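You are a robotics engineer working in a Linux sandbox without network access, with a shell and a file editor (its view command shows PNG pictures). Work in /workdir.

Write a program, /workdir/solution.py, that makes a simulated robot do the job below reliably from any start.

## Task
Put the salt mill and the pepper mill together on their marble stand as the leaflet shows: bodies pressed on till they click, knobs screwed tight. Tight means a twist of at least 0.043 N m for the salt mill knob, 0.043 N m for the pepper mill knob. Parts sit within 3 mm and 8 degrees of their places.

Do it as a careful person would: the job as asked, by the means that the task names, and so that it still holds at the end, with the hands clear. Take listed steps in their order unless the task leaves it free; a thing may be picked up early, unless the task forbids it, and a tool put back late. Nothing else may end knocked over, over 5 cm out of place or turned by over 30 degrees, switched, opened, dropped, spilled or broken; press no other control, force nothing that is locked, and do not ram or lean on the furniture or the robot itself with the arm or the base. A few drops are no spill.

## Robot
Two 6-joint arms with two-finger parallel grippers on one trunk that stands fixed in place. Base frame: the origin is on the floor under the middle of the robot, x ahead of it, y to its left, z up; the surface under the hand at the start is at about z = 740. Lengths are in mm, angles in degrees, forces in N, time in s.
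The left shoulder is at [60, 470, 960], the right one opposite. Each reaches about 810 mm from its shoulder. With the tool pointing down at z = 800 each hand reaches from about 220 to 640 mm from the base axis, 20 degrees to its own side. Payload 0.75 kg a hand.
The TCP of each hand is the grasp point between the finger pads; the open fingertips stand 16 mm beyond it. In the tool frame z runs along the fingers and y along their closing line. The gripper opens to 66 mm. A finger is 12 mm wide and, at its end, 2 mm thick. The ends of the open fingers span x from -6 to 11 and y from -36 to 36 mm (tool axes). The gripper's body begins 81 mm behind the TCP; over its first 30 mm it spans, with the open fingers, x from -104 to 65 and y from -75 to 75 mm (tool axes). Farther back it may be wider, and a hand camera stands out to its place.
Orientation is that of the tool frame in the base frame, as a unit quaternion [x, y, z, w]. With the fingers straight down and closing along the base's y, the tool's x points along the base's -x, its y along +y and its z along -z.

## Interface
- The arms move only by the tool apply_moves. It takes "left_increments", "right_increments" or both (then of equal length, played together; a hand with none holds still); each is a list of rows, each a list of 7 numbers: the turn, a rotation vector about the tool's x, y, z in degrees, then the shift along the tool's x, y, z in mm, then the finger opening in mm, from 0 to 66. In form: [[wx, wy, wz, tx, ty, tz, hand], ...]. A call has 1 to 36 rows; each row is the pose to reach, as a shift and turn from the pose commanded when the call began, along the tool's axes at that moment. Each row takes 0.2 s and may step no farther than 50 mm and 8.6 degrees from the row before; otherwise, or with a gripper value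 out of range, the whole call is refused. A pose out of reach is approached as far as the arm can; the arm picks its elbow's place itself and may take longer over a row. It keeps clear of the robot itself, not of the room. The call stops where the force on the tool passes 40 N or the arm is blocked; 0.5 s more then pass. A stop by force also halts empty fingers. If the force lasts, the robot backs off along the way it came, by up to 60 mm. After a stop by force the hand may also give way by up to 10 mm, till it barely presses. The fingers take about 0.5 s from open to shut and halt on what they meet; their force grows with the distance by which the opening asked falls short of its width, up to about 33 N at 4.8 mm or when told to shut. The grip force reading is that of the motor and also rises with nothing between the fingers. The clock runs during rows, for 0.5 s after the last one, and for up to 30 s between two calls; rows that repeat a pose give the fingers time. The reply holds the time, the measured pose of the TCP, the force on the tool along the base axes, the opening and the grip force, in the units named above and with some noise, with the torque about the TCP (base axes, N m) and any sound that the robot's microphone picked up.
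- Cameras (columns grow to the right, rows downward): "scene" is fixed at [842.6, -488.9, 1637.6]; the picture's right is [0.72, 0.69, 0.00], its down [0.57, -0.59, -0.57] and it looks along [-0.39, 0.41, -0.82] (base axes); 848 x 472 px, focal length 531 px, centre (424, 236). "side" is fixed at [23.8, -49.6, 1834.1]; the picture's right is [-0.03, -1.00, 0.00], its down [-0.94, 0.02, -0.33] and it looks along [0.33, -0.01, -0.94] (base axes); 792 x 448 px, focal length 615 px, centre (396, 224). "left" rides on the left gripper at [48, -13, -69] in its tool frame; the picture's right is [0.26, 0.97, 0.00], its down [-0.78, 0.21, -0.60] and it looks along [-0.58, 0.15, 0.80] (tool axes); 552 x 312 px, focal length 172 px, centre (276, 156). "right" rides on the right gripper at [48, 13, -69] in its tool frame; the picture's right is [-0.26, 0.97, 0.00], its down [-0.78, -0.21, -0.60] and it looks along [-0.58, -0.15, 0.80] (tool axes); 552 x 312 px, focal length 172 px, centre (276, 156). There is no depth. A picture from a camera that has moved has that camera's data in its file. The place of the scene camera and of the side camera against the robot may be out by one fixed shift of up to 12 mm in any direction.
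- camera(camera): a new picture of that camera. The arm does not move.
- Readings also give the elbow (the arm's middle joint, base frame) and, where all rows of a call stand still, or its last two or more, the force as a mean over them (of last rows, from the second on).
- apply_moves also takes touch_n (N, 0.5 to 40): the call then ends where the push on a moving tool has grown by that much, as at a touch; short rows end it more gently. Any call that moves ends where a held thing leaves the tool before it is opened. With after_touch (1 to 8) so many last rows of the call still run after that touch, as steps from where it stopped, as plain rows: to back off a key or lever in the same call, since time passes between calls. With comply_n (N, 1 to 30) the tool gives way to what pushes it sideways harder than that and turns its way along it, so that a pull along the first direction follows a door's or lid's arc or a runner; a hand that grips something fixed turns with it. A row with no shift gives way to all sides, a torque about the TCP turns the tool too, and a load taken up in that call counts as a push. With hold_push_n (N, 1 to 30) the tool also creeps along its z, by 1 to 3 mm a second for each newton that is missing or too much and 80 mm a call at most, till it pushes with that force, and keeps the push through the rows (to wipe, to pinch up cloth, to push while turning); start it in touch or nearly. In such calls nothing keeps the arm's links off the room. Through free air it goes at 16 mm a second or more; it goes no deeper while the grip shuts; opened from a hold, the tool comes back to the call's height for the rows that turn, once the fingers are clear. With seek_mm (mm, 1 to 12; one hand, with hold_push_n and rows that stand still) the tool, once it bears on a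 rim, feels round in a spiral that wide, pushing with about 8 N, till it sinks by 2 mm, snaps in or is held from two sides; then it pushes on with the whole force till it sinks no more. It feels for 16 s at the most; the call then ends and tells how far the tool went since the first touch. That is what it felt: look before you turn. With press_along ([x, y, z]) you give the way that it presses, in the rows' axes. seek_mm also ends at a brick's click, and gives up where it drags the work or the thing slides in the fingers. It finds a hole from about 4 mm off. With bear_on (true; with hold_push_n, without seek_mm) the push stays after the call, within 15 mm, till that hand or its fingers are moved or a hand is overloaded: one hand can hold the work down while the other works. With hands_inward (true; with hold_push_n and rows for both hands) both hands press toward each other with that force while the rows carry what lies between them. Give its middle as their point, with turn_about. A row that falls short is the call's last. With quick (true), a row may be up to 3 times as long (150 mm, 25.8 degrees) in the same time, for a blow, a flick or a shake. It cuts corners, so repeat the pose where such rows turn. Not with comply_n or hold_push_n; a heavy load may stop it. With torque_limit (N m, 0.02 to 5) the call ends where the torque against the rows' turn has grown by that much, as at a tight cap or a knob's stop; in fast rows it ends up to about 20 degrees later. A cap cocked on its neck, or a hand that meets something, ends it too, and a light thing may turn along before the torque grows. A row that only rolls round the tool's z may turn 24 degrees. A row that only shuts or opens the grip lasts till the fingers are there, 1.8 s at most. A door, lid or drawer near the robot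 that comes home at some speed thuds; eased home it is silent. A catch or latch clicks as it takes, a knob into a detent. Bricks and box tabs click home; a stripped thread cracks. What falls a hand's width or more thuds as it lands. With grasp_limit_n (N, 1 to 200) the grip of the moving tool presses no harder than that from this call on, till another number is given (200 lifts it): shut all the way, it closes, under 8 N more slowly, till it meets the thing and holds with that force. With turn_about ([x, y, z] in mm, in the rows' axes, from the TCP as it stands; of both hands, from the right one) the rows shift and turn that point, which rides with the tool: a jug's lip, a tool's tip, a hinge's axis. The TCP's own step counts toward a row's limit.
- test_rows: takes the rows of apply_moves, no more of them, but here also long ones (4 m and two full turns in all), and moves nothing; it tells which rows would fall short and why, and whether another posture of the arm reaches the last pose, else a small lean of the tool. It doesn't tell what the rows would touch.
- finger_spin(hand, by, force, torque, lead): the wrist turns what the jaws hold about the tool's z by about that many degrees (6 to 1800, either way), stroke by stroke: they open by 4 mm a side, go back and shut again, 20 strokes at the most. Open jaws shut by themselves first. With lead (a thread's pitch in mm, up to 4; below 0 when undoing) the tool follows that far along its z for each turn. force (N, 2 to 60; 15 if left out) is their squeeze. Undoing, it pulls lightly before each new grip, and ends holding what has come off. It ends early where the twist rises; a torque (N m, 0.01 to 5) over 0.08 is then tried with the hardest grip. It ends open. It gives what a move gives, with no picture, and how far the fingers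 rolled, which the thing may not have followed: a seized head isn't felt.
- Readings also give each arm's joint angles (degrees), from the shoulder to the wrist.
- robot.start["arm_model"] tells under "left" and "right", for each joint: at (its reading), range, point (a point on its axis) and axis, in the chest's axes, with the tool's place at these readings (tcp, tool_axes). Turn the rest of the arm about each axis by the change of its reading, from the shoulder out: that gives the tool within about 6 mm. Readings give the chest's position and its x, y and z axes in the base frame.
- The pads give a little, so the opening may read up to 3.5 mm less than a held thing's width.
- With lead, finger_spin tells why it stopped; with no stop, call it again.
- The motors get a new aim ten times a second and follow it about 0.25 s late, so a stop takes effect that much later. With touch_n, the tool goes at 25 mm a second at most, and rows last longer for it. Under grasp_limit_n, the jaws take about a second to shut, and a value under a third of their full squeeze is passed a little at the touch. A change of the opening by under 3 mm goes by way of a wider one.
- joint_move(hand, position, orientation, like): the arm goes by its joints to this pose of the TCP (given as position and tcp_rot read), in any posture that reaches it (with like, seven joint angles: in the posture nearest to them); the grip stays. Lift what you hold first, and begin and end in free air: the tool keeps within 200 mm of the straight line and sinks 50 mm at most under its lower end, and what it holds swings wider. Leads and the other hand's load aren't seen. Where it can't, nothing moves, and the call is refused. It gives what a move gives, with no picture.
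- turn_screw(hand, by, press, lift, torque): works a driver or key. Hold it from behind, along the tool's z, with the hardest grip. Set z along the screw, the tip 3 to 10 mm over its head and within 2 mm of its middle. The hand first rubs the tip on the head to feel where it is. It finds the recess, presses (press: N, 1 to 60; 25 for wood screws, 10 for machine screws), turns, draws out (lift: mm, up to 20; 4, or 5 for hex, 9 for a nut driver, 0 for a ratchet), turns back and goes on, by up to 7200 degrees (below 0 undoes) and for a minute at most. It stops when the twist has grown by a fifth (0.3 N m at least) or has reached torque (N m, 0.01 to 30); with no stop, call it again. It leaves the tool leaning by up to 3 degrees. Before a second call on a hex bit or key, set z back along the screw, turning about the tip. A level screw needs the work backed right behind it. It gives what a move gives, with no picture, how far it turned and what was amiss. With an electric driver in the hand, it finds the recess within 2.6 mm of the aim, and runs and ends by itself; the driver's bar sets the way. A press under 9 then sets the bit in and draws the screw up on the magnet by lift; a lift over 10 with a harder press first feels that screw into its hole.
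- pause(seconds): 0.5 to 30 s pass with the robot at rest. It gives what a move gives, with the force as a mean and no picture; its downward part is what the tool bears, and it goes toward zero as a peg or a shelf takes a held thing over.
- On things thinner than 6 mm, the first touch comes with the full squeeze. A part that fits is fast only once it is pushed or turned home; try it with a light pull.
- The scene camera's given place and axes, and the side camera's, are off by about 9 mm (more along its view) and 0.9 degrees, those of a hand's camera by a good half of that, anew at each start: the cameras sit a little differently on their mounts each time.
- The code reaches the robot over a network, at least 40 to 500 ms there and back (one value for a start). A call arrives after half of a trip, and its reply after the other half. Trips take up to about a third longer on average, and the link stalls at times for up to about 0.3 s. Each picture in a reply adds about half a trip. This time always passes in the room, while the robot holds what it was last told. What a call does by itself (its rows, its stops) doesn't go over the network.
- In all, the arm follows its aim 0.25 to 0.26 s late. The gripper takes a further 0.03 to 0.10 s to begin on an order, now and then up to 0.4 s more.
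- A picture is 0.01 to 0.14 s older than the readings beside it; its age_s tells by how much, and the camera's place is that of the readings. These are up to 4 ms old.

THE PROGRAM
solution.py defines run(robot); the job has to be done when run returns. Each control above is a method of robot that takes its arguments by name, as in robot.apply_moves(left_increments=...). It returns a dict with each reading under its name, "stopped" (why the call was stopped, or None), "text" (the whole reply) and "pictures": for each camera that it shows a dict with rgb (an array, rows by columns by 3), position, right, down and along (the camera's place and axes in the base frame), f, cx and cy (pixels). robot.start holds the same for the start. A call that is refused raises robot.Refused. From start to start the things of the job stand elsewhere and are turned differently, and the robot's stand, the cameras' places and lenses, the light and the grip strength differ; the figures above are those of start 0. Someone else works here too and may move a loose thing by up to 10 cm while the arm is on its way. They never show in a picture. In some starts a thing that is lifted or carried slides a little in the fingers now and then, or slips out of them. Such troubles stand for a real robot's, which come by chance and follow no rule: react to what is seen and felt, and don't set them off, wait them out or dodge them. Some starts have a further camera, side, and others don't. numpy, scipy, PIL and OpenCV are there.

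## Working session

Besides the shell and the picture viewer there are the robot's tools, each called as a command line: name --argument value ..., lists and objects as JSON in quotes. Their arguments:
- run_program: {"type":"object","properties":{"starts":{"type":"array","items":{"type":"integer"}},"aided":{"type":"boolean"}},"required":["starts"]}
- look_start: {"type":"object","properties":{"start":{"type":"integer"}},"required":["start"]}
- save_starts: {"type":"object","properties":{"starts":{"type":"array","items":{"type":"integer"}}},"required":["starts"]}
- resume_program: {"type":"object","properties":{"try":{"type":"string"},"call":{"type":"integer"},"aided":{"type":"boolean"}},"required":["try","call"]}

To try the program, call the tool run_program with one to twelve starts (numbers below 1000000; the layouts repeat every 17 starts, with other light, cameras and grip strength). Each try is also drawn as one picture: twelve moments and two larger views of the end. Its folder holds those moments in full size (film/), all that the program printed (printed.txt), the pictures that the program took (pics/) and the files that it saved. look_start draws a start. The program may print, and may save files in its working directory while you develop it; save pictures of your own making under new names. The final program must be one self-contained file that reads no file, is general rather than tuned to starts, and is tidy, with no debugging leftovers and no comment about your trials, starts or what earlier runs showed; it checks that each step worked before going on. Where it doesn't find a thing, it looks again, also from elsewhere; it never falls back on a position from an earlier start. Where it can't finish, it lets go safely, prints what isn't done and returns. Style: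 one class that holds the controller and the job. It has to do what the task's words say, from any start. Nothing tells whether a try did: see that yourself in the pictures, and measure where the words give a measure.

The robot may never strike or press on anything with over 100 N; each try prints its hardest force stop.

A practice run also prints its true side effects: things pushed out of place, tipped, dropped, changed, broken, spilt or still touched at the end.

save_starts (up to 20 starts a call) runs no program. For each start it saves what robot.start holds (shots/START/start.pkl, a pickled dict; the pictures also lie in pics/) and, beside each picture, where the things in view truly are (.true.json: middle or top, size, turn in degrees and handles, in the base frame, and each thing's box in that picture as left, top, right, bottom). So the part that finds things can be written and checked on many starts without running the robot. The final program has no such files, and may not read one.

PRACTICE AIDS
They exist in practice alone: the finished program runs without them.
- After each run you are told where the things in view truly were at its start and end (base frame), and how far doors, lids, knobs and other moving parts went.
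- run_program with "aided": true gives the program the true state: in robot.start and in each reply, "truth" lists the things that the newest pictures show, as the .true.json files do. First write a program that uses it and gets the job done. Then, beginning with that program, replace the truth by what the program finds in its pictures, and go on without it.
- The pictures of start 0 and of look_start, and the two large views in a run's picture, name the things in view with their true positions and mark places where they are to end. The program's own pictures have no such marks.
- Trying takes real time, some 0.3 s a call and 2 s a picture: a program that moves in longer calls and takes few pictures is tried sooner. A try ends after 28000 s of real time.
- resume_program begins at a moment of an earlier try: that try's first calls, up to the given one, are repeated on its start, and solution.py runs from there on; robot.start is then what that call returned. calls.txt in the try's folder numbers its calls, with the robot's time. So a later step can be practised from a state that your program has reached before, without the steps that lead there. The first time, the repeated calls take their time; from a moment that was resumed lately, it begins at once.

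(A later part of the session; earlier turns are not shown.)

```bash
cd /workdir/dev; cat src/b_shape.py
```

```text
# ---------------------------------------------------------------- shapes

def lathe(section):
    """A round solid, from its half section (radius, height), listed counter-clockwise."""
    corners = np.array(section, float)
    sides = np.roll(corners, -1, 0) - corners
    normals = unit(sides[:, ::-1] * [1, -1])
    before = np.roll(normals, 1, 0)
    bends = np.arctan2(before[:, 0] * normals[:, 1] - before[:, 1] * normals[:, 0], (before * normals).sum(1))
    radius, height = corners.max(0)
    cells = np.zeros((int(height * 4) + 17, int(radius * 4) + 9), np.uint8)
    filled = np.where(corners[:, :1] > 0, corners, corners - [2, 0])
    cv2.fillPoly(cells, [np.round((filled * 4 + [0, 8]) * 16).astype(np.int32)], 1, shift=4)
    return Record(corners=corners, sides=sides, normals=normals, before=before, bends=bends / RAD,
                  radius=radius, height=height, core=cv2.erode(cells, np.ones((3, 3))) > 0,
                  husk=cv2.dilate(cells, np.ones((7, 7))) > 0, outlines={})


def within(cells, points):
    """Which points lie in the cells of a round solid's section."""
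    radius = np.minimum(np.hypot(points[..., 0], points[..., 1]) * 4 + 0.5, cells.shape[1] - 1)
    height = np.clip(points[..., 2] * 4 + 8.5, 0, cells.shape[0] - 1)
    return cells[height.astype(int), radius.astype(int)]


def lathe_outline(solid, eye, gap):
    """Points on the rims and flanks that an eye sees of a round solid; their tangents and normals."""
    off = math.hypot(eye[0], eye[1])
    key = (round(math.atan2(off, eye[2]) / RAD / 3), round(8 * math.log(math.hypot(off, eye[2]))), round(4 * math.log(gap)))
    if key not in solid.outlines:
        rounded = about(1, 3 * key[0] + 0.01)[:, 2] * math.exp(key[1] / 8)
        solid.outlines[key] = trace_outline(solid, rounded, math.exp(key[2] / 4))
    return solid.outlines[key] @ about(2, math.atan2(eye[1], eye[0]) / RAD).T


def trace_outline(solid, eye, gap):
    """The same for an eye in the plane of x and z."""
    off = abs(eye[0])
    radius, height = solid.corners.T
    counts = np.where(radius > 0, np.maximum(np.round(np.pi * radius / gap), 3) * 2, 0).astype(int)
    rim, angle = spread_out(counts)
    sight = np.c_[off * np.cos(2 * np.pi * angle) - radius[rim], eye[2] - height[rim]]
    first, second = (solid.before[rim] * sight).sum(1) > 0, (solid.normals[rim] * sight).sum(1) > 0
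    seen = (first != second) & (solid.bends[rim] > 0) | first & second & (np.abs(solid.bends[rim]) > 50)
    rim, angle = rim[seen], 2 * np.pi * angle[seen]

    rise = eye[2] - height
    cosine = (solid.normals[:, 0] * radius - solid.normals[:, 1] * rise) / (solid.normals[:, 0] * off + 1e-9)
    length = np.abs(solid.sides[:, 1] * off - solid.sides[:, 0] * rise * cosine) / np.hypot(off, rise)
    grazed = (solid.normals[:, 0] > 1e-3) & (np.abs(cosine) < 1)
    flank, share = spread_out(np.where(grazed, np.round(length / gap), 0).astype(int))
    half = np.arccos(cosine[flank])
    flank, share = np.tile(flank, 2), np.tile(share, 2)

    angle = np.r_[angle, half, -half]
    cos, sin = np.cos(angle), np.sin(angle)
    points, tangents, normals = (np.c_[flat[:, 0] * cos, flat[:, 0] * sin, flat[:, 1]] for flat in (
        np.r_[solid.corners[rim], solid.corners[flank] + share[:, None] * solid.sides[flank]],
        solid.sides[np.r_[rim, flank]], np.r_[solid.before[rim] + solid.normals[rim], solid.normals[flank]]))
    tangents[:len(rim)] = np.c_[-sin, cos, 0 * cos][:len(rim)]
    steps = RAY_STEPS[RAY_STEPS < max(2 * solid.radius, solid.height)]
    hidden = within(solid.core, points[:, None] + unit(eye - points)[:, None] * steps[:, None]).any(1)
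    return np.stack([points, unit(tangents), normals])[:, ~hidden]


def spread_out(counts):
    """For so many evenly spaced points on each of some curves: the curve and the share of its length."""
    which = np.repeat(np.arange(len(counts)), counts)
    return which, (np.arange(len(which)) - (np.cumsum(counts) - counts)[which] + 0.5) / counts[which]


def shape(solids=(), lines=(), box=None):
    """Round solids, each with its place; straight edges; and a bounding box.

    An edge is its start, its end, the way out of the shape, and the way that an eye must lie to see it.
    """
    lines = np.array(lines, float).reshape(-1, 4, 3)
    ends = lines[:, :2].reshape(-1, 3)
    return Record(solids=solids, lines=lines, wire=None, box=box, hulls=[ends], coiled=False, middle=ends.mean(0),
                  size=norm(ends - ends.mean(0)).max(), bounds=None if box is None else np.stack(grid(*box.T), 1))


def part(*section, coiled=False, lying=90.0):
    """A shape that is one round solid. Its girth is the outer radius at each height."""
    solid = lathe(section)
    if coiled:
        solid.bends = np.sign(solid.bends)
    heights = np.arange(0.25, solid.height, 0.5)
    radii = np.array([np.nonzero(solid.husk[int(4 * z + 8)])[0].max(initial=3) / 4 - 0.75 for z in heights])
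    levels = np.unique(solid.corners[:, 1])
    circle = about(2, np.arange(0, 360, 20))[:, :, 0]
    hulls = [np.concatenate([circle * np.interp(z + inward, heights, radii) + UP * z for z, inward in ((low, 1), (high, -1))])
             for low, high in zip(levels, levels[1:])]
    skin = [circle[::2] * radii[i] + UP * heights[i] for i in np.linspace(2, len(radii) - 1, 2 + len(radii) // 20, dtype=int)]
    bounds = np.stack(grid([-solid.radius, solid.radius], [-solid.radius, solid.radius], [0, solid.height]), 1)
    return Record(solids=[(np.zeros(3), solid)], lines=np.zeros((0, 4, 3)), wire=None, box=None, hulls=hulls,
                  coiled=coiled, lying=lying, radius=solid.radius, height=solid.height, girth=(heights, radii),
                  middle=UP * solid.height / 2, size=np.hypot(solid.radius, solid.height / 2),
                  skin=np.concatenate(skin), bounds=bounds)


def coil(spin):
    """The spring as a wire: points and tangents, every 5 degrees, of a helix between two rings."""
    heights = np.r_[np.full(72, 0.4), np.linspace(0.5, 21.5, 396), np.full(72, 21.7)]
    points = about(2, spin + 5 * np.arange(len(heights)))[:, :, 0] * 5.8 + UP * heights[:, None]
    wire = np.stack([points, unit(np.gradient(points, axis=0))])
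    return Record(**{**vars(SHAPES["spring"]), "solids": [], "wire": wire})


def plate(length, width, depth, corner, solids=()):
    """A slab below the origin, with rounded corners."""
    half, lines = np.array([length, width, 0]) / 2, []
    for out in np.array([[1, 0, 0], [0, 1, 0], [-1, 0, 0], [0, -1, 0]]):
        along = np.cross(UP, out) * (half - corner)
        ends = np.array([out * half - along, out * half + along])
        lines += [[*ends, out + UP, UP], [*(ends - UP * depth), out - UP, out - 0.3 * UP]]
    return shape(solids, lines, np.array([-half - UP * depth, half]))


def outline(form, eye, gap):
    """Points on the edges that an eye sees of a shape, their tangents and their normals."""
    pieces = []
    if len(form.lines):
        start, end, outward, facing = np.moveaxis(form.lines, 1, 0)
        seen, way = ((eye - start) * facing).sum(1) >= 0, end - start
        line, share = spread_out(seen * np.minimum(norm(way) / gap, 30).astype(int))
        pieces.append(np.stack([start[line] + share[:, None] * way[line], unit(way)[line], outward[line]]))
    if form.wire is not None:
        points, tangents = form.wire[:, ::round(gap / 0.4)]
        side = unit(np.cross(tangents, eye - points))
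        pieces += [np.stack([points + 0.58 * way * side, tangents, way * side]) for way in (1, -1)]
    for place, solid in form.solids:
        pieces.append(lathe_outline(solid, eye - place, gap))
        pieces[-1][0] += place
    return np.concatenate(pieces, 1)


def blocks(solid, eye, points):
    """Which points a round solid hides from an eye, all in the solid's axes."""
    rays, far = unit(eye - points), norm(eye - points)
    middle, size = UP * solid.height / 2, np.hypot(solid.radius, solid.height / 2) + 1
    nearest = ((middle - points) * rays).sum(1)
    hidden = (norm(points + nearest[:, None] * rays - middle) < size) & (nearest > -size)
    if hidden.any():
        steps = nearest[hidden, None] + np.arange(-size, size, 1.8)
        inside = within(solid.husk, points[hidden, None] + steps[..., None] * rays[hidden, None])
        hidden[hidden] = (inside & (steps > 3) & (steps < far[hidden, None])).any(1)
    return hidden


def loft(*levels):
    """Corners of a convex piece of the gripper, from rectangles (z, x from, x to, y from, y to)."""
    return np.array([(x, y, z) for z, *spans in levels for x in spans[:2] for y in spans[2:]], float)


def both_fingers(points, opening):
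    """Points of the finger on the +y side, measured from its tip's inner face, for both fingers."""
    return [(points + [0, opening / 2, 0]) * [1, sign, 1] for sign in (1, -1)]


@functools.cache
def hand_skin(opening):
    """Points all over the gripper, and how much room each needs."""
    points = []
    for corners in [finger for piece in FINGER for finger in both_fingers(piece, opening)] + PALM:
        box, gap = corners.reshape(2, 2, 2, 3), 6 - 0.11 * corners[:, 2].mean()
        shares = np.array(grid(*(np.linspace(0, 1, int(norm(np.diff(box, axis=i)).max() / gap) + 2) for i in range(3))))
        shares = shares[:, (shares % 1 == 0).any(0)]
        points.append(np.einsum("in,jn,kn,ijkd->nd", *np.stack([1 - shares, shares], 1), box))
    points = np.concatenate(points)
    return points, np.clip(0.09 * (5 - points[:, 2]), 0, 10)


def finger_shape(opening):
    ends = both_fingers(FINGER_EDGES[:, :2], opening)
    return shape(lines=[np.concatenate([end, FINGER_EDGES[:, 2:] * [1, sign, 1]], 1)
                        for end, sign in zip(ends, (1, -1))])


FINGER_EDGES = np.array([[(9.99, 2.48, 14.59), (16.6, 15.91, -17.55), (1, 1, 0.5), (0, 0, 0)],
                         [(8.0, 0.01, 15.64), (0.0, 0.04, 15.47), (0, -1, 1), (0, 0, 0)],
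                         [(-1.08, 0.43, 11.7), (-20.68, 5.79, -41.38), (-1, -1, 0.3), (0, 0, 0)]])
FINGER = [loft((15.6, -0.5, 10, 0, 2.3), (-38, -20, 21, 5.4, 24)),
          loft((-38, -20, 21, 5.4, 24), (-48, -24, 30, 6.3, 25)),
          loft((-48, -24, 30, 6.3, 25), (-58, -24, 28, 7.3, 26)),
          loft((-58, -24, 22, 7.3, 26), (-72, -22, 22, 8, 27))]
PALM = [loft((-72, -20, 27, -76, 76), (-97, -20, 27, -76, 76)),
        loft((-84, -37, 10, -22, 22), (-130, -65, 30, -30, 30)),
        loft((-88, -106, -65, -24, 24), (-132, -115, -65, -24, 24)),
        loft((-62, 40, 65, -26, 26), (-94, 30, 65, -26, 26)),
        loft((-130, -34, 34, -34, 34), (-225, -34, 34, -34, 34))]
RAY_STEPS = np.array([1, 2, 3, 4.5, 6, 8, 10, 12, 14.5, 17, 20, 23, 26, 30, 34, 38, 43, 48, 54, 60, 68, 76, 86, 96])

# The shaft's rod is square, so its width depends on the side from which it is seen.
SHAFTS = [part((0, 0), (1.5, 0.4), (2.4, 1.8), (2.4, 8), (11.2, 8), (6.3, 21.5), (rod, 21.5), (rod, 136), (2.3, 140),
               (2.3, 154), (1.3, 155), (0, 155), lying=93.6) for rod in (3.0, 3.35, 3.7, 4.15)]
SHAPES = {
    "foot": part((0, 0), (26.2, 0), (27, 1), (27, 11.8), (20.3, 11.8), (20.3, 18), (17.8, 18), (17.8, 10), (3.1, 10),
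                 (3.1, 2), (0, 2)),
    "shaft": SHAFTS[2],
    "ring": part((12.7, 0.4), (16.8, 0.4), (17, 18), (12.7, 18)),
    "spring": part((0, 0), (6.1, 0), (6.1, 22), (0, 22), coiled=True),
    "body": part((21, 0), (26.5, 0), (26.4, 12), (25.3, 22), (23.1, 35), (21.2, 48), (21.3, 58), (22.3, 68),
                 (23.9, 79), (25.3, 88), (24.4, 100), (13.6, 99.8), (13.6, 30), (21, 20)),
    "bush": part((3.9, 0), (13.5, 0), (13.5, 7.3), (19, 7.3), (19, 16), (3.9, 16)),
    "top": part((3.2, 0), (22.3, 0), (23.7, 8), (25.6, 16), (25.3, 20), (24.1, 25.4), (21.2, 29.5), (15.1, 32.7),
                (8, 34), (3.2, 34)),
    "knob": part((0, 0), (6.9, 0), (6.9, 3.4), (8.3, 3.4), (8.3, 14.7), (7.8, 14.9), (5.5, 18.6), (0, 18.6)),
}
COILS = [coil(spin) for spin in range(0, 360, 45)]
SEATS = {"salt": np.array([-52.0, 6.4, 0.0]), "pepper": np.array([52.0, 6.4, 0.0])}
SEAT_RIM = lathe([(28, 2), (30.8, 2), (30.8, 4.9), (28, 4.9)])
SHAPES["stand"] = plate(199.4, 99.4, 17.5, 4, [(place, SEAT_RIM) for place in SEATS.values()])
SHAPES["socket"] = part((0, 0), (14, 0), (14, 9), (0, 9))
SHAPES["peg"] = part((0, 0), (4.5, 0), (4.5, 10), (0, 10))
FITTINGS = {"socket": 82, "peg": -82}
SHAPES["seat"] = part(*SEAT_RIM.corners)
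SHAPES["board"] = plate(270, 240, 12, 14)
SHAPES["leaflet"] = shape(lines=[[(0, -210, 0), (0, 210, 0), -UP, 0 * UP]]
                          + [[(0, y, 0), (0, y, 297), (0, y / 210, 0), 0 * UP] for y in (-210, 210)],
                          box=np.array([[0, -210, 0], [120, 210, 297]]))
LEAFLET_LEAN = 28.0
TABLE, BOARD_TOP, STAND_TOP = 740.0, 752.0, 758.0


# ---------------------------------------------------------------- pictures

def new_view(rgb, focal, centre, **more):
    """A picture as logarithmic brightness and colour, with a field of its edges' directions."""
    mix = np.float32([[1 / 3, 1 / 3, 1 / 3], [0.8, -0.8, 0], [0.3, 0.3, -0.6]])
    image = cv2.GaussianBlur(np.log(rgb.astype(np.float32) + 25) @ mix.T, (0, 0), 0.6)
    field, noise = edge_field(image)
    return Record(rgb=rgb, image=image, noise=noise, field=field, focal=focal, centre=centre,
                  cover=np.full(image.shape[:2], np.inf, np.float16), **more)


def edge_field(image, noise=None):
    """The direction of the edges at each pixel, as long as they are clear, and the image's noise."""
    dx, dy = cv2.Sobel(image, cv2.CV_32F, 1, 0) / 8, cv2.Sobel(image, cv2.CV_32F, 0, 1) / 8
    xx, xy, yy = (cv2.GaussianBlur((a * b).sum(2), (0, 0), 0.6) for a, b in ((dx, dx), (dx, dy), (dy, dy)))
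    noise = noise or float(np.sqrt(np.percentile((xx + yy)[:200:2, ::2], 35)))
    return np.dstack([xx - yy, 2 * xy]) / (xx + yy + (4 * noise) ** 2)[..., None], noise


def coil_view(view):
    """A view in which wire coils are solid and bright, and plain edges are gone."""
    view.clues.clear()
    disc, light = cv2.getStructuringElement(cv2.MORPH_ELLIPSE, (5, 5)), view.image[..., 0].copy()
    busy = cv2.morphologyEx(light, cv2.MORPH_CLOSE, disc) - cv2.morphologyEx(light, cv2.MORPH_OPEN, disc)
    image = np.dstack([cv2.GaussianBlur(np.minimum(4 * busy, 1), (0, 0), 0.8) / np.float32(1.414)] * 2)
    return Record(**{**vars(view), "field": edge_field(image, 0.025)[0], "clues": {}})


def project(view, points):
    """Pixels of points given in the camera's axes."""
    scale = view.focal / np.maximum(points[..., 2], 3.0)
    return np.stack([view.centre[0] + points[..., 0] * scale, view.centre[1] + points[..., 1] * scale], -1)


def lookup(image, pixels):
    """An image's values at pixels; zero outside it."""
    flat = np.ascontiguousarray(pixels.reshape(-1, pixels.shape[-2], 2), np.float32)
    values = cv2.remap(image, flat, None, cv2.INTER_LINEAR, borderMode=cv2.BORDER_CONSTANT)
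    return values.reshape(pixels.shape[:-1] + image.shape[2:])


def edges_of(view, form, local, spacing=2.5):
    """The edges that a shape with this pose in the camera's axes should make in a view."""
    middle = apply(local, form.middle)
    gap = spacing * max(middle[2], 60) / view.focal
    own, tangents, normals = outline(form, invert(local)[:3, 3], gap)
    points = apply(local, own)
    pixels = project(view, points)
    across = unit(project(view, points + 0.1 * tangents @ local[:3, :3].T) - pixels)[:, ::-1] * [1, -1]
    outward = project(view, points + 0.1 * normals @ local[:3, :3].T) - pixels
    across *= np.where((outward * across).sum(1) < 0, -1, 1)[:, None]
    return Record(own=own, points=points, pixels=pixels, across=across)


def keep(edges, chosen):
    return Record(**{name: values[chosen] for name, values in vars(edges).items()})


def in_sight(view, pixels, depth):
    """Which pixels lie in the picture with no gripper in front of that depth."""
    height, width = view.cover.shape
    column, row = np.moveaxis(np.round(np.clip(pixels, 0, [width - 1, height - 1])).astype(int), -1, 0)
    inside = (column > 1) & (row > 1) & (column < width - 2) & (row < height - 2)
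    return inside & (view.cover[row, column] > depth)


def point_rates(edges, local):
    """How the edges' points move before the camera with a small step of their shape (points, 3, 6)."""
    shifts = np.broadcast_to(local[:3, :3], (len(edges.own), 3, 3))
    return np.concatenate([shifts, np.cross(edges.own[:, None], shifts) * RAD], 2)


def pixel_rates(view, points, rates):
    """The same for their pixels (points, 2, 6)."""
    depth = points[:, 2, None, None]
    return (rates[:, :2] - points[:, :2, None] / depth * rates[:, 2:]) * view.focal / depth


def doubled(across):
    """Directions in the form of a view's field, which is the same for opposite ones."""
    return np.stack([across[..., 0] ** 2 - across[..., 1] ** 2, 2 * across[..., 0] * across[..., 1]], -1)


def agreement(field, pixels, codes):
    """How well a field matches the edges' directions at their pixels."""
    values = lookup(field, pixels)
    return values[..., 0] * codes[..., 0] + values[..., 1] * codes[..., 1]


def best_step(view, field, points, codes, rates, spread, random):
    """Searches the likely steps of a shape for the one at which its edges match a field best."""
    sizes, axes = np.linalg.eigh(spread)
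    root = axes * np.sqrt(np.maximum(sizes, 0))
    every = slice(None, None, 1 + len(codes) // 90)
    moves, points, codes = rates[every] @ root, points[every], codes[every]
    shifts = pixel_rates(view, points, moves).reshape(-1, 6)
    effect, ways = np.linalg.eigh(shifts.T @ shifts / len(points))
    effect = np.sqrt(np.maximum(effect, 1e-9))
    tries, blur = np.zeros((1, 6)), max(effect[-1] / 3, 0.7)
    scale, count = 1.3 * (effect > 0.3), 1500 if effect[-1] > 2 else 300
    while True:
        around = random.standard_normal((len(tries), count // len(tries), 6)) * scale @ ways.T
        tries = np.r_[tries, (tries[:, None] + around).reshape(-1, 6)]
        soft = cv2.GaussianBlur(field, (0, 0), blur) if blur > 0.8 else field
        pixels = project(view, points + (tries @ moves.reshape(-1, 6).T).reshape(len(tries), -1, 3))
        match = agreement(soft, pixels, codes).mean(1)
        score = match / max(match.max(), 0.02) - 0.012 * (tries ** 2).sum(1)
        tries = tries[np.argsort(-score)[:10]]
        if blur < 0.5:
            return root @ tries[0]
        scale, blur, count = np.minimum(1.2 * blur / effect, 0.6) * (effect > 0.3), blur / 1.6, 500


def find_edges(view, edges, window):
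    """How far across each expected edge the picture's edge lies, and how clear that is."""
    reach = np.arange(-window - 1, window + 1.01, 0.5)
    along = edges.across[:, ::-1] * [1, -1]
    strip = lookup(view.image, edges.pixels[:, None, None] + along[:, None, None] * np.array([-1.2, 0, 1.2])[:, None, None]
                   + edges.across[:, None, None] * reach[:, None])
    change = strip[:, :, 2:] - strip[:, :, :-2]
    slope, reach = norm(change.mean(1)), reach[2:-2]
    peaks = (slope[:, 1:-1] >= slope[:, 2:]) & (slope[:, 1:-1] > slope[:, :-2])
    worth = peaks * slope[:, 1:-1] / (slope[:, 1:-1] + 4 * view.noise) * np.exp(-(reach / window) ** 2)
    best, each = worth.argmax(1), np.arange(len(worth))
    low, top, high = (slope[each, best + i] for i in range(3))
    offsets = reach[best] + 0.25 * (low - high) / np.minimum(low - 2 * top + high, -1e-9)
    turned = agreement(view.field, (edges.pixels + edges.across * reach[best, None])[None], doubled(edges.across))[0]
    return np.clip(offsets, -window, window), (worth[each, best] > 0) * np.clip(1.3 * turned, 0, 1)


def weigh_edges(rates, across, offsets, weights, unsure):
    """Information on a shape's step from its edges' offsets, allowing for errors that edges share.

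    One of these is a shift that cannot be told from an error in the shape's size.
    """
    rows = np.c_[rates, 0.12 * across, np.full(len(rates), 0.2), rates[:, :3] @ unsure]
    weights = weights / (0.3 ** 2 * max(1, weights.sum() / 30))
    information, pull = rows.T @ (rows * weights[:, None]), rows.T @ (weights * offsets)
    shared = information[:6, 6:] @ np.linalg.inv(information[6:, 6:] + np.eye(4))
    return information[:6, :6] - shared @ information[6:, :6], pull[:6] - shared @ pull[6:]


def headings_at(tilt, count):
    """Tilts of one size about evenly spread level axes."""
    return tilt * about(2, np.arange(count) * 360 / count)[:, :2, 0]


STANDING = np.r_[np.zeros((1, 2)), headings_at(22, 6)]
REST_TILTS = {"foot": STANDING, "top": STANDING, "bush": STANDING, "shaft": headings_at(90, 36),
              "body": np.r_[STANDING, headings_at(90, 18)], "knob": np.r_[STANDING, headings_at(90, 8)],
              "ring": np.r_[STANDING, headings_at(90, 12)[:6]], "spring": np.r_[STANDING[:1], headings_at(90, 12)[:6]]}
# Radius and height of a circle on each part; its brightness and yellowness against the table, for each mill.
TONES = {"foot": ((23, 12), (0.08, -0.02), (-1.03, -0.04)), "shaft": ((7, 15), (-0.1, 0.05), (-0.9, 0.03)),
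         "ring": ((15, 18), (0.1, -0.03), (-0.73, -0.02)), "spring": ((3, 11), (-0.47, 0.02), (-0.47, 0.02)),
         "body": ((12, 50), (-0.15, 0.06), (-1.05, 0.07)), "bush": ((12, 16), (-0.32, -0.04), (-0.32, -0.04)),
         "top": ((18, 26), (0.14, -0.01), (-1.03, 0.06)), "knob": ((5, 13), (-0.22, 0.0), (-0.57, 0.35))}
AREA = np.array([[236, 740], [-630, 630]])


# The leaflet's steps. Each part is gripped at "hold" above its bottom, where it is "width" across. The other heights
# are those of its bottom above the stand: it ends at "rest", the fingers let it go at "release", and the free hand
# looks at "watch". On its way down it passes "gates": a height, what it meets there, and how far off it may be.
ROD_TIP = 157
PARTS = {
    "foot": Record(hold=13, width=53.1, rest=0, release=2.8, watch=10, gates=[(5, "stand", 1)]),
    "shaft": Record(hold=80, width=5.0, rest=2, release=2, watch=20, gates=[(9.5, "foot", 0.9)]),
    "ring": Record(hold=11, width=32.9, rest=10, release=27, watch=30, gates=[(ROD_TIP, "shaft", 4)]),
    "spring": Record(hold=16, width=11.9, rest=23, release=34, watch=157, gates=[(ROD_TIP, "shaft", 1.6)]),
    "body": Record(hold=88, width=49.0, rest=12, release=12, watch=30,
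                   gates=[(ROD_TIP, "shaft", 5), (28, "foot", 1.8), (18, "foot", 1.1)]),
    "bush": Record(hold=14, width=36.7, rest=105, release=108.5, watch=140,
                   gates=[(ROD_TIP, "shaft", 1.2), (112, "body", 1.3)]),
    "top": Record(hold=18, width=50.6, rest=113, release=113, watch=145, gates=[(ROD_TIP, "shaft", 1.1)]),
    "knob": Record(hold=11, width=16.0, rest=152, release=152, watch=157, gates=[(ROD_TIP, "shaft", 0.9)]),
}
PINCH = pose([3, 0, 9])
GRASP_TILTS = np.array([-55, -45, -35, -25, -10, 0, 15, 25, 30, 35, 40, 45, 50, 55, 65, 75])
ALL_TILTS = np.array([-135, -120, -105, -90, -60, 60, 90, 105, 120, 135])
# How top and knob are gripped to screw them together; heights are above the top's bottom.
SCREWING = {"top": Record(height=17, tilts=(-90, -80, -70, 60, 70, 80, 90), flat=0.07, sense=1, opening=62, force=20),
            "knob": Record(height=46, tilts=np.arange(-75, 76, 7.5), flat=0, sense=-1, opening=28, force=15)}
STROKE_STEP, THREAD_TURNS, AWKWARD = 7.5, 8, 25
# A thing is taken to be there from one match of its edges on, and to be gone below another.
PRESENT, GONE = 0.2, 0.08
SIZE_SPREAD = 2.0
STANDOFF, HOVER, LINK_RADIUS, ABOVE_ALL = 90, 30, 48, 930
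# Places from which the left hand overlooks its side of the table: x, y, heading and tilt.
OUTLOOKS = np.array([(270, 440, 0, -20), (340, 470, 30, -15), (440, 450, -10, -15), (500, 400, -35, -5),
                     (490, 190, -15, 0), (420, 70, -45, 5), (300, 20, -60, -10), (290, 100, -40, -10),
                     (370, 160, 15, -10), (260, 200, -5, -25), (340, 300, -65, -15)])


def opening_for(kind):
    return min(66, max(round(PARTS[kind].width + 15), 32))


def ways_to_straddle(kind, endwise=False):
    """Openings of the fingers round a part, each with a shift of the tool and the cost from which on it is tried."""
    if endwise:
        return [(opening_for(kind), [aside, 0, 0], 0) for aside in (0, 3, -3)]
    narrow, wide = (min(PARTS[kind].width + room, 66) for room in (7, 13))
    aside = (wide - PARTS[kind].width) / 2 - 0.7
    return [(opening_for(kind), [0, 0, 0], 0), (narrow, [0, 0, 0], 9), (wide, [0, aside, 0], 14), (wide, [0, -aside, 0], 14)]


def viewing_distance(part):
    return 75 if part.form.size < 20 else 110


def grasps(height, heading, tilt, endwise=False):
    """Tool poses, in a round part's axes, that pinch it across at a height, or from end to end."""
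    return pose(UP * height, pointing(heading, tilt) @ about(2, 90 * endwise)) @ invert(PINCH)


def backed(tool, distance):
    """A tool pose drawn back along the fingers."""
    return tool @ pose(-UP * distance)


def retreat_from(tool):
    """The poses by which open fingers leave a part that they have put down."""
    return [shifted(backed(tool, way), UP * 4) for way in (30, 70)]


def squared(frame):
    """The pose of a round part, turned about its axis so that its y is level."""
    return frame @ pose(axes=about(2, np.arctan2(frame[2, 1], frame[2, 0]) / RAD * (lean(frame) > 4)))
```

```bash
cd /workdir/dev; cat src/e_see.py
```

```text
    # ------------------------------------------------------------ seeing

    def picture(self, arm):
        picture = self.robot.camera(camera=arm.side)["pictures"][arm.side]
        self.doubt(arm.tool, READING_SPREAD)
        view = new_view(picture["rgb"], float(picture["f"]), np.float32([picture["cx"], picture["cy"]]) - 0.5,
                        arm=arm, joints=arm.joints, width=arm.width)
        self.cover(view, self.arms)
        return view

    def cover(self, view, arms):
        """Notes where grippers stand in a picture, and how far off."""
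        view.camera = self.frame(view.arm.camera)
        view.cover[:] = np.inf
        for arm in arms:
            own = arm is view.arm
            pieces = [finger for piece in FINGER for finger in both_fingers(piece, view.width if own else arm.width)]
            for piece in pieces + ([] if own else PALM):
                points = apply(invert(view.camera) @ self.frame(arm.tool), piece)
                if points[:, 2].min() > 5 or own:
                    hull = cv2.convexHull(np.round(project(view, points) * 4).astype(np.int32))
                    layer = cv2.fillConvexPoly(np.zeros(view.cover.shape, np.uint8), hull, 1, shift=2)
                    layer = cv2.polylines(layer, [hull], True, 1, 4, shift=2) > 0
                    view.cover[layer] = np.minimum(view.cover[layer], 0 if own else points[:, 2].mean() - 25)

    def visible(self, view, form, local, but=None):
        """The edges of a shape that no gripper and no known thing hides."""
        edges = edges_of(view, form, local)
        depth = apply(local, form.middle)[2] if form.box is None else edges.points[:, 2]
        edges = keep(edges, in_sight(view, edges.pixels, depth) & (edges.points[:, 2] > 20))
        back, sight = invert(self.frame(view.arm.camera)), apply(local, form.middle)
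        for other in self.things:
            place = back @ self.frame(other)
            if other is not but and other.kind in ("board", "stand"):
                eye, points = invert(place)[:3, 3], apply(invert(place), edges.points)
                level = points + (eye - points) * (points[:, 2:] / (points[:, 2:] - eye[2]))
                over = [(np.abs(some[:, :2]) < other.form.box[1, :2]).all(1) for some in (points, level)]
                edges = keep(edges, over[0] | ~over[1] | (points[:, 2] > 0))
            if other is not but and other.form.solids and len(edges.own):
                middle = apply(place, other.form.middle)
                apart = np.arccos(np.clip(unit(middle) @ unit(sight), -1, 1))
                if apart < 1.3 * (other.form.size / norm(middle) + form.size / norm(sight)):
                    eye, points = invert(place)[:3, 3], apply(invert(place), edges.points)
                    hidden = [blocks(solid, eye - at, points - at) for at, solid in other.form.solids]
                    edges = keep(edges, ~np.any(hidden, 0))
        return edges

    def fit_edges(self, view, node, form, local, spread, steps):
        """Fits a shape to a picture, near a pose in the camera's axes. Gives the match and what it tells."""
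        edges, depth = self.visible(view, form, local, node), apply(local, form.middle)[2]
        if len(edges.own) < 10:
            return None
        if steps is None:
            field, codes = view.field, doubled(edges.across)
        else:
            field = np.dstack([cv2.Sobel(steps, cv2.CV_32F, 1, 0), cv2.Sobel(steps, cv2.CV_32F, 0, 1)])
            codes = -edges.across
        field = field * (view.cover > depth)[..., None]
        step = best_step(view, field, edges.points, codes, point_rates(edges, local), spread, self.random)
        unsure = (form.middle - invert(local)[:3, 3]) * SIZE_SPREAD / form.size * (node.kind in PARTS)
        for window in (2.5, 1.5):
            edges = self.visible(view, form, local @ twist(step), node)
            if len(edges.own) < 10:
                return None
            rates = pixel_rates(view, edges.points, point_rates(edges, local @ twist(step)))
            rates = (edges.across[..., None] * rates).sum(1)
            offsets, weights = find_edges(view, edges, window)
            offsets += rates @ step
            for width in (0.6 * window, 0.4 * window, 0.4 * window):
                trust = weights / (1 + ((offsets - rates @ step) / width) ** 2) ** 2
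                information, pull = weigh_edges(rates, edges.across, offsets, trust, unsure)
                step = spread @ np.linalg.solve(np.eye(6) + information @ spread, pull)
        return Record(match=trust.mean() * (1.4 if form.coiled else 1), information=information, pull=pull)

    def track(self, view, node, form=None, steps=None, least=0.22):
        """Fits a node's edges to a picture and, if they match, takes that in.

        With steps, an image in which the shape is brighter than its ground, the first search uses that.
        Gives the match, from 0 to 1, or None if too little of the node is in sight.
        """
        form = form or node.form
        local, slope = self.relation(node, view.arm.camera)
        middle = apply(local, form.middle)
        beside = np.any(np.abs(middle[:2]) > middle[2] * view.centre / view.focal + 2 * form.size)
        if beside or middle[2] < 30 or form.coiled and middle[2] > 195:
            return None
        fits = [self.fit_edges(view, node, variant, local, slope @ self.cov @ slope.T, steps)
                for variant in {"shaft": SHAFTS, "spring": COILS}.get(node.kind, [form])]
        best = max(filter(None, fits), key=lambda fit: fit.match, default=None)
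        if best and best.match > least:
            self.absorb(slope, best.information, best.pull)
        return best and best.match

    def recapture(self, view, thing, nodes):
        """Tracks a thing again, allowing that some nodes are farther off than was thought, if it then matches well."""
        before = self.cov.copy()
        for node in nodes:
            self.doubt(node, [2, 2, 2, 0.3, 0.3, 0.3])
        match = self.track(view, thing, least=0.38) or 0
        if match <= 0.38:
            self.cov = before
        return match * (match > 0.38)

    def showing(self, view, thing):
        """How many points on a thing's edges are in sight."""
        return len(self.visible(view, thing.form, invert(view.camera) @ self.frame(thing), thing).own)

    # ------------------------------------------------------------ calibrating

    def new_thing(self, kind, frame, spread, mill=None):
        """Adds a thing, or puts back one that was lost, with all that stands on it."""
        thing = next((lost for lost in self.lost if (lost.kind, lost.mill) == (kind, mill)), None)
        if thing:
            self.reset(thing, None, frame, spread)
        else:
            thing = self.new_node(kind, None, frame, spread, form=SHAPES[kind], mill=mill)
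        thing.fitted, thing.merit, thing.turns = False, 1, 0
        self.things += [thing] + [other for other in self.lost if other.parent is thing]
        self.lost = [other for other in self.lost if other is not thing and other.parent is not thing]
        return thing

    def lose(self, thing):
        """Notes that a thing is no longer where it was."""
        self.attach(thing, None)
        self.lost += [other for other in self.things if other is thing or other.parent is thing]
        self.things = [other for other in self.things if other is not thing and other.parent is not thing]

    def miss(self, thing, trouble):
        """Fails, noting that a thing was looked or felt for in vain."""
        self.misses.append((thing.kind, self.frame(thing)[:3, 3]))
        self.lose(thing)
        raise RuntimeError(f"the {thing.kind} {trouble}")

    def all_of(self, kind):
        return [thing for thing in self.things if thing.kind == kind]

    def revisit(self, views):
        """Goes through earlier pictures, each with its arm as it was then."""
        now = [arm.joints for arm in self.arms]
        for view in views:
            self.read_joints(view.arm, view.joints)
            yield view
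            view.camera = self.frame(view.arm.camera)
        for arm, joints in zip(self.arms, now):
            self.read_joints(arm, joints)

    def find_fingers(self, arm, views):
        """Places a camera on its hand by the fingers, which stay dark where the rest changes."""
        brightest = np.sort([view.rgb for view in views], 0)[-3:].mean(0)
        view = new_view(brightest, views[0].focal, views[0].centre, arm=arm)
        view.noise = views[0].noise
        if (self.track(view, arm.tool, finger_shape(views[0].width), -view.image[..., 0], 0.5) or 0) < 0.5:
            raise RuntimeError(f"the {arm.side} camera does not show its fingers as expected")

    def on_plane(self, view, height, step):
        """Where a level grid over the work area lies in a picture, and which of its points are seen."""
        x, y = np.meshgrid(*(np.arange(low, high, step) for low, high in AREA), indexing="ij")
        points = apply(invert(view.camera), np.c_[x.ravel(), y.ravel(), np.full(x.size, height)]).reshape(*x.shape, 3)
        pixels = project(view, points)
        return pixels, in_sight(view, pixels, points[..., 2]) & (points[..., 2] > 20) & (norm(points) < 520)

    def find_boards(self, views):
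        """The two boards are the large patches that are redder than the table and as bright."""
        votes, counts = 0, 0.5
        for view in views:
            pixels, seen = self.on_plane(view, BOARD_TOP, 4)
            light, red = np.moveaxis(lookup(view.image, pixels)[..., :2], -1, 0)
            bright = seen & (light > np.percentile(light[seen], 75) - 0.45)
            view.wood = np.clip(view.image[..., 1] - np.percentile(red[bright], 15), 0.04, 0.16)
            votes, counts = votes + (bright & (lookup(view.wood, pixels) > 0.1)), counts + seen
        wood = cv2.morphologyEx((votes / counts > 0.4).astype(np.uint8), cv2.MORPH_OPEN, np.ones((7, 7)))
        for contour in cv2.findContours(wood, cv2.RETR_EXTERNAL, cv2.CHAIN_APPROX_NONE)[0]:
            corners = cv2.boxPoints(cv2.minAreaRect(contour))[:, ::-1] * 4 + AREA[:, 0]
            short, long = sorted(np.diff(corners[:3], axis=0), key=norm)
            if abs(norm(long) - 270) < 55 and abs(norm(short) - 240) < 55:
                frame = pose([*corners.mean(0), BOARD_TOP], about(2, np.arctan2(long[1], long[0]) / RAD))
                self.new_thing("board", frame, [15, 15, 0.2, 0.1, 0.1, 6])

    def calibrate(self, views):
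        """Learns the arms' and cameras' errors from the fingers and the boards."""
        for arm in self.arms:
            self.find_fingers(arm, [view for view in views if view.arm is arm])
        for view in self.revisit(views):
            self.cover(view, [view.arm])
        self.find_boards(views)
        if not self.all_of("board"):
            raise RuntimeError("the boards are not in sight")
        pairs = [(view, board) for view in views for board in self.all_of("board")]
        pairs.sort(key=lambda pair: -self.showing(*pair))
        for _ in range(2):
            for view, (_, board) in zip(self.revisit([view for view, _ in pairs]), pairs):
                self.track(view, board, steps=view.wood, least=0.35)
        for board, (kind, ahead) in itertools.product(self.all_of("board"), FITTINGS.items()):
            place = pose([0, ahead * np.sign(board.local[0, 1]), 0])
            self.reset(self.new_thing(kind, place, np.zeros(6)), board, place, np.zeros(6))

    # ------------------------------------------------------------ finding

    def clearance_from(self, thing, points):
        """Distance of points from a thing's box or bounding cylinder; below 0 inside it."""
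        own, form = apply(invert(self.frame(thing)), points), thing.form
        if form.box is None:
            out = np.stack([norm(own[..., :2]) - np.interp(own[..., 2], *form.girth),
                            np.abs(own[..., 2] - form.height / 2) - form.height / 2], -1)
        else:
            out = np.abs(own - form.box.mean(0)) - (form.box[1] - form.box[0]) / 2
        return norm(np.maximum(out, 0)) + np.minimum(out.max(-1), 0)

    def ground(self, places):
        """Height of the surface at some places, and how far each is from a step in it."""
        height, margin = np.full(len(places), TABLE), np.full(len(places), 99.0)
        for slab in self.all_of("board") + self.all_of("stand"):
            frame = self.frame(slab)
            out = (np.abs((places[:, :2] - frame[:2, 3]) @ frame[:2, :2]) - slab.form.box[1, :2]).max(1)
            height[out < 0], margin = frame[2, 3], np.minimum(margin, np.abs(out))
        return height, margin

    def unsettle(self, thing, shift, tip):
        """A resting thing may be off sideways by a shift, and be tipped by an angle if it is at an edge."""
        frame = self.frame(thing)
        middle, lying = apply(frame, thing.form.middle), lean(frame) > 70
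        if tip and thing.kind != "shaft":
            tip *= self.ground(middle[None])[1][0] < (thing.form.size if lying else thing.form.radius + 3)
        spread = [shift, shift, 0.3 + (tip > 0), 0.3 + tip, 0.3 + tip, 1 + 2 * lying]
        self.doubt(thing, spread, invert(frame) @ pose(middle))

    def resting(self, form, places, tilts):
        """Poses of a part with its middle over some places, tilted about level axes, on what lies there."""
        sizes = norm(tilts)[:, None]
        tilts = np.where(np.abs(sizes - 90) < 30, unit(tilts) * form.lying, tilts * (sizes > 6))
        axes = turn(np.c_[tilts, np.zeros(len(tilts))])
        sine, cosine = norm(axes[:, :2, 2]), axes[:, 2, 2]
        corners = form.solids[0][1].corners
        lowest = (cosine[:, None] * corners[:, 1] - sine[:, None] * corners[:, 0]).min(1)
        origins = places - axes[:, :2, 2] * form.height / 2
        foot = origins + np.where((sine < 0.9)[:, None], unit(axes[:, :2, 2]) * form.radius * (sine > 0.1)[:, None],
                                  places - origins)
        return pose(np.c_[origins, self.ground(foot)[0] - lowest], axes)

    def explain(self, views, things):
        """Takes known things out of the pictures, so that the search for others ignores them."""
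        for view in views:
            for thing in things:
                local = invert(view.camera) @ self.frame(thing)
                for corners in thing.form.hulls:
                    points = apply(local, corners)
                    if points[:, 2].min() > 10:
                        hull = cv2.convexHull(np.round(project(view, points) * 4).astype(np.int32))
                        cv2.fillConvexPoly(view.free, hull, 0, shift=2)
                        cv2.polylines(view.free, [hull], True, 0, 3, shift=2)
            view.clues = {}

    def unexplained(self, views):
        """A 2 mm map of how far each place is from edges that run every way, as those of a part do."""
        total, count = 0, 0.5
        for view in views:
            field = view.field * view.free[..., None]
            mixed = cv2.GaussianBlur(norm(field), (0, 0), 2.5) - norm(cv2.GaussianBlur(field, (0, 0), 2.5))
            pixels, seen = self.on_plane(view, BOARD_TOP + 4, 2)
            free = lookup(view.free, pixels) * seen
            total, count = total + lookup(mixed, pixels) * free, count + free
        return 2 * cv2.distanceTransform((total / count < 0.05).astype(np.uint8), cv2.DIST_L2, 3)

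    def match(self, views, form, frames, blur):
        """How well a shape's edges show in the nearest pictures, at poses close to one another."""
        total, count = 0, 25 / (1 + blur) + np.zeros(len(frames))
        typical = frames[norm(frames[:, :3, 3] - frames[:, :3, 3].mean(0)).argmin()]
        backs = invert(np.array([view.camera for view in views]))
        middles, used = apply(backs @ typical, form.middle), 0
        limits = middles[:, 2:] * views[0].centre / views[0].focal + form.size + 20
        facing = (middles[:, 2] > 50) & (np.abs(middles[:, :2]) < limits).all(1) & (norm(middles) < 480 + form.size)
        for i in np.flatnonzero(facing)[np.argsort(norm(middles[facing]))]:
            view = views[i]
            if used > 5 and form.box is None:
                break
            if blur not in view.clues:
                clues = np.dstack([(1 + view.field) / 2, np.ones_like(view.field)]) * view.free[..., None]
                clues = cv2.GaussianBlur(clues, (0, 0), blur) if blur else clues
                view.clues[blur] = np.round(254 * clues).astype(np.uint8)
            edges = edges_of(view, form, backs[i] @ typical, 2.5 + 2 * blur)
            rows = (backs[i, :3] @ frames).astype(np.float32).reshape(-1, 4)
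            points = (rows[:, :3] @ edges.own.T.astype(np.float32) + rows[:, 3:]).reshape(len(frames), 3, -1)
            values = lookup(view.clues[blur], project(view, points.swapaxes(1, 2))) / np.float32(254)
            codes = doubled(edges.across)
            weights = np.c_[2 * codes, -codes.sum(1), np.zeros(len(codes))].astype(np.float32)
            total += values.reshape(len(frames), -1) @ weights.ravel()
            count += values[..., 2].sum(1)
            used += values[..., 2].mean() ** 3
        return total / count

    def polish(self, views, kind, frames_of, guess, spread, blurs):
        """Improves the numbers that give a pose by trying others around them."""
        for blur in blurs:
            tries = guess + np.r_[0 * guess[None], self.random.standard_normal((100, len(guess))) * spread]
            frames = frames_of(tries)
            match = self.match(views, SHAPES[kind], frames, blur)
            guess, spread = tries[match.argmax()], spread * 0.6
        return Record(kind=kind, frame=frames[match.argmax()], match=match.max())

    def candidates(self, views, kind, distance, tilts, rest=None):
        """The best poses of a round shape among the places that are still unexplained."""
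        def frames_of(tries):
            if rest is not None:
                return pose(np.c_[tries[:, :2], np.full(len(tries), rest)])
            return self.resting(form, tries[:, :2], tries[:, 2:])

        form = SHAPES[kind]
        step = float(np.clip(form.size / 6, 2.5, 5)) if rest is None else 3.0
        places = np.stack(grid(*(np.arange(low, high - 2, step) for low, high in AREA)), 1)
        cells = ((places - AREA[:, 0]) / 2).astype(int)
        places = places[distance[cells[:, 0], cells[:, 1]] < 0.55 * form.size]
        tiles = np.unique(places // 100, axis=0, return_inverse=True)[1].ravel()
        rows, found = [np.zeros((0, 5))], []
        for tile in np.unique(tiles):
            for tilt in tilts:
                here = places[tiles == tile]
                if 5 < norm(tilt) < 70:
                    here = here[self.ground(here)[1] < form.radius + 2]
                if len(here):
                    guesses = np.c_[here, np.tile(tilt, (len(here), 1))]
                    rows.append(np.c_[guesses, self.match(views, form, frames_of(guesses), 1 if step < 4 else 2)])
        rows = np.concatenate(rows)
        for low, high in ((0, 5), (5, 70), (70, 181)):
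            alike = rows[(norm(rows[:, 2:4]) >= low) & (norm(rows[:, 2:4]) < high)]
            for _ in range(14):
                if len(alike) and alike[:, 4].max() > 0.07:
                    guess = alike[alike[:, 4].argmax(), :4]
                    alike = alike[norm(alike[:, :2] - guess[:2]) > 0.8 * form.size]
                    spread = np.array([0.6 * step] * 2 + [8.0 * (low > 0)] * 2)
                    found.append(self.polish(views, kind, frames_of, guess, spread, (1, 1, 1, 0, 0)))
        return found

    def tone(self, views, frame, radius, height):
        """Mean brightness and colour, against the table's, on a circle round the z of a pose."""
        circle = about(2, np.arange(0, 360, 15))[:, :, 0] * radius + UP * height
        values = []
        for view in views:
            points = apply(invert(view.camera) @ frame, circle)
            pixels = project(view, points)
            seen = (lookup(view.free, pixels[None])[0] > 0) & (points[:, 2] > 50) & (norm(points) < 480)
            values += list(lookup(view.image, pixels[None])[0][seen] - view.table)
        return np.mean(values or [np.zeros(3)], 0)

    def leaflet_candidates(self, views):
        def frames_of(tries):
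            return pose(np.c_[tries[:, :2], np.full(len(tries), TABLE + 1.5)],
                        about(2, tries[:, 2]) @ about(1, LEAFLET_LEAN))

        form, found = SHAPES["leaflet"], []
        for heading in range(-12, 13, 4):
            tries = np.stack(grid(np.arange(480.0, 780, 5), np.arange(-240, 240, 6), [heading]), 1)
            guess = tries[self.match(views, form, frames_of(tries), 2).argmax()]
            found.append(self.polish(views, "leaflet", frames_of, guess, np.array([4, 4, 2.0]), (2, 1, 1, 0)))
        return found

    def stand_candidates(self, views, distance):
        """Poses of the stand from pairs of seats, of which that of the salt mill is the brighter."""
        def frames_of(tries):
            return pose(np.c_[tries[:, :2], np.full(len(tries), STAND_TOP)], about(2, tries[:, 2]))

        seat, found = SHAPES["seat"], []
        seats = self.candidates(views, "seat", distance, STANDING[:1], STAND_TOP)
        for first in sorted(seats, key=lambda fit: -fit.match)[:5]:
            others = first.frame @ pose(about(2, np.arange(0, 360, 0.5)) @ (SEATS["pepper"] - SEATS["salt"]))
            pair = [first.frame, others[self.match(views, seat, others, 1).argmax()]]
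            pepper, salt = (frame[:3, 3] for frame in sorted(pair, key=lambda at: self.tone(views, at, 29.4, 5)[0]))
            heading = np.arctan2(*(pepper - salt)[1::-1]) / RAD
            guess = np.r_[(salt - about(2, heading) @ SEATS["salt"])[:2], heading]
            found.append(self.polish(views, "stand", frames_of, guess, np.ones(3), (1, 0, 0)))
        return found

    def shaft_candidates(self, views):
        """Poses of shafts that stand in the boards' sockets."""
        def frames_of(tries):
            return pose(np.c_[tries, np.full(len(tries), BOARD_TOP + 2)])

        return [self.polish(views, "shaft", frames_of, self.frame(socket)[:2, 3], np.full(2, 3.0), (1, 1, 0, 0))
                for socket in self.all_of("socket")]

    def thing(self, kind, mill=None):
        return next((thing for thing in self.things if (thing.kind, thing.mill) == (kind, mill)), None)

    def missing(self):
        """Kind and mill of each thing whose place is not known."""
        wanted = [("leaflet", None), ("stand", None)] + [(kind, mill) for kind in TONES for mill in SEATS]
        riding = [(thing.kind, thing.mill) for thing in self.lost if thing.parent]
        return [name for name in wanted if not self.thing(*name) and name not in riding]

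    def merit(self, views, fit, mill):
        """How likely a fit is to be that mill's part, by its edges, its colour, how it lies and any misses there."""
        if mill is None:
            return fit.match - 0.35
        circle, *tones = TONES[fit.kind]
        light, yellow = self.tone(views, fit.frame, *circle)[[0, 2]] - tones[list(SEATS).index(mill)]
        own_side = 1e-5 * fit.frame[1, 3] * (1 if mill == "salt" else -1)
        chance = (0.17 if fit.kind == "spring" else 0.25) + (0.15 if fit.kind == "shaft" else 0.04) * (lean(fit.frame) > 1)
        merit = fit.match - chance + own_side - max(abs(light) - 0.27, 0) - 2 * max(abs(yellow) - 0.11, 0)
        return merit * 0.5 ** sum(kind == fit.kind and norm(fit.frame[:3, 3] - at) < 40 for kind, at in self.misses)

    def choose(self, views, fits):
        """Adds, for the missing things, the fits that are best together and do not overlap."""
        options = [(self.merit(views, fit, mill), fit, mill) for fit in fits
                   for kind, mill in self.missing() if kind == fit.kind]
        options = [option for option in options if option[0] > 0]
        if not options:
            return []
        merits, fits, mills = zip(*options)
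        axes = np.array([apply(fit.frame, np.outer([0.4, 1, 1.6], SHAPES[fit.kind].middle)) for fit in fits])
        radii = np.array([getattr(SHAPES[fit.kind], "radius", 0) for fit in fits])
        gaps = norm(axes[:, None, :, None] - axes[None, :, None]).min((2, 3))
        rivals = np.eye(len(fits))[np.argwhere(np.triu(gaps < 0.8 * (radii[:, None] + radii), 1))].sum(1)
        namesakes = [[(fit.kind, mill) == name for fit, mill in zip(fits, mills)] for name in self.missing()]
        chosen = milp(-np.array(merits), integrality=1, constraints=LinearConstraint(np.r_[rivals, namesakes], ub=1)).x
        added, known = [], len(self.things)
        for i in np.flatnonzero(chosen > 0.5):
            added.append(self.new_thing(fits[i].kind, fits[i].frame, np.zeros(6), mills[i]))
            added[-1].merit = merits[i]
            upset = fits[i].kind in PARTS and lean(fits[i].frame) > 1
            self.unsettle(added[-1], 2, 3 * (upset or fits[i].kind == "shaft"))
        self.explain(views, self.things[known:])
        return added

    def find_things(self, views):
        """Searches the pictures for all that is missing, then fits the new things to them."""
        for view in views:
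            view.free = cv2.erode(np.isinf(view.cover).astype(np.uint8), np.ones((3, 3)), borderValue=0)
            pixels, seen = self.on_plane(view, TABLE, 10)
            bare = lookup(view.image, pixels)[seen]
            bare = bare[bare[:, 0] > np.percentile(bare[:, 0], 75) - 0.45]
            view.table = np.median(bare[bare[:, 1] < np.percentile(bare[:, 1], 10) + 0.06], 0)
        self.explain(views, [thing for thing in self.things if thing.kind not in ("board", "socket")])
        known, kinds = len(self.things), {kind for kind, _ in self.missing()}
        if "leaflet" in kinds:
            self.choose(views, self.leaflet_candidates(views))
        if "stand" in kinds:
            self.choose(views, self.stand_candidates(views, self.unexplained(views)))
        if "shaft" in kinds:
            self.choose(views, self.shaft_candidates(views))
        self.explain(views, self.all_of("socket"))
        distance, fits = self.unexplained(views), []
        for kind, tilts in REST_TILTS.items():
            if kind in dict(self.missing()):
                shown = list(map(coil_view, views)) if SHAPES[kind].coiled else views
                fits += self.candidates(shown, kind, distance, tilts)
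        self.choose(views, fits)
        for view in self.revisit(views):
            for thing in self.things[known:]:
                if not thing.parent:
                    self.track(view, thing)
        return [thing for thing in self.things[known:] if thing.kind in PARTS and not thing.parent]
```

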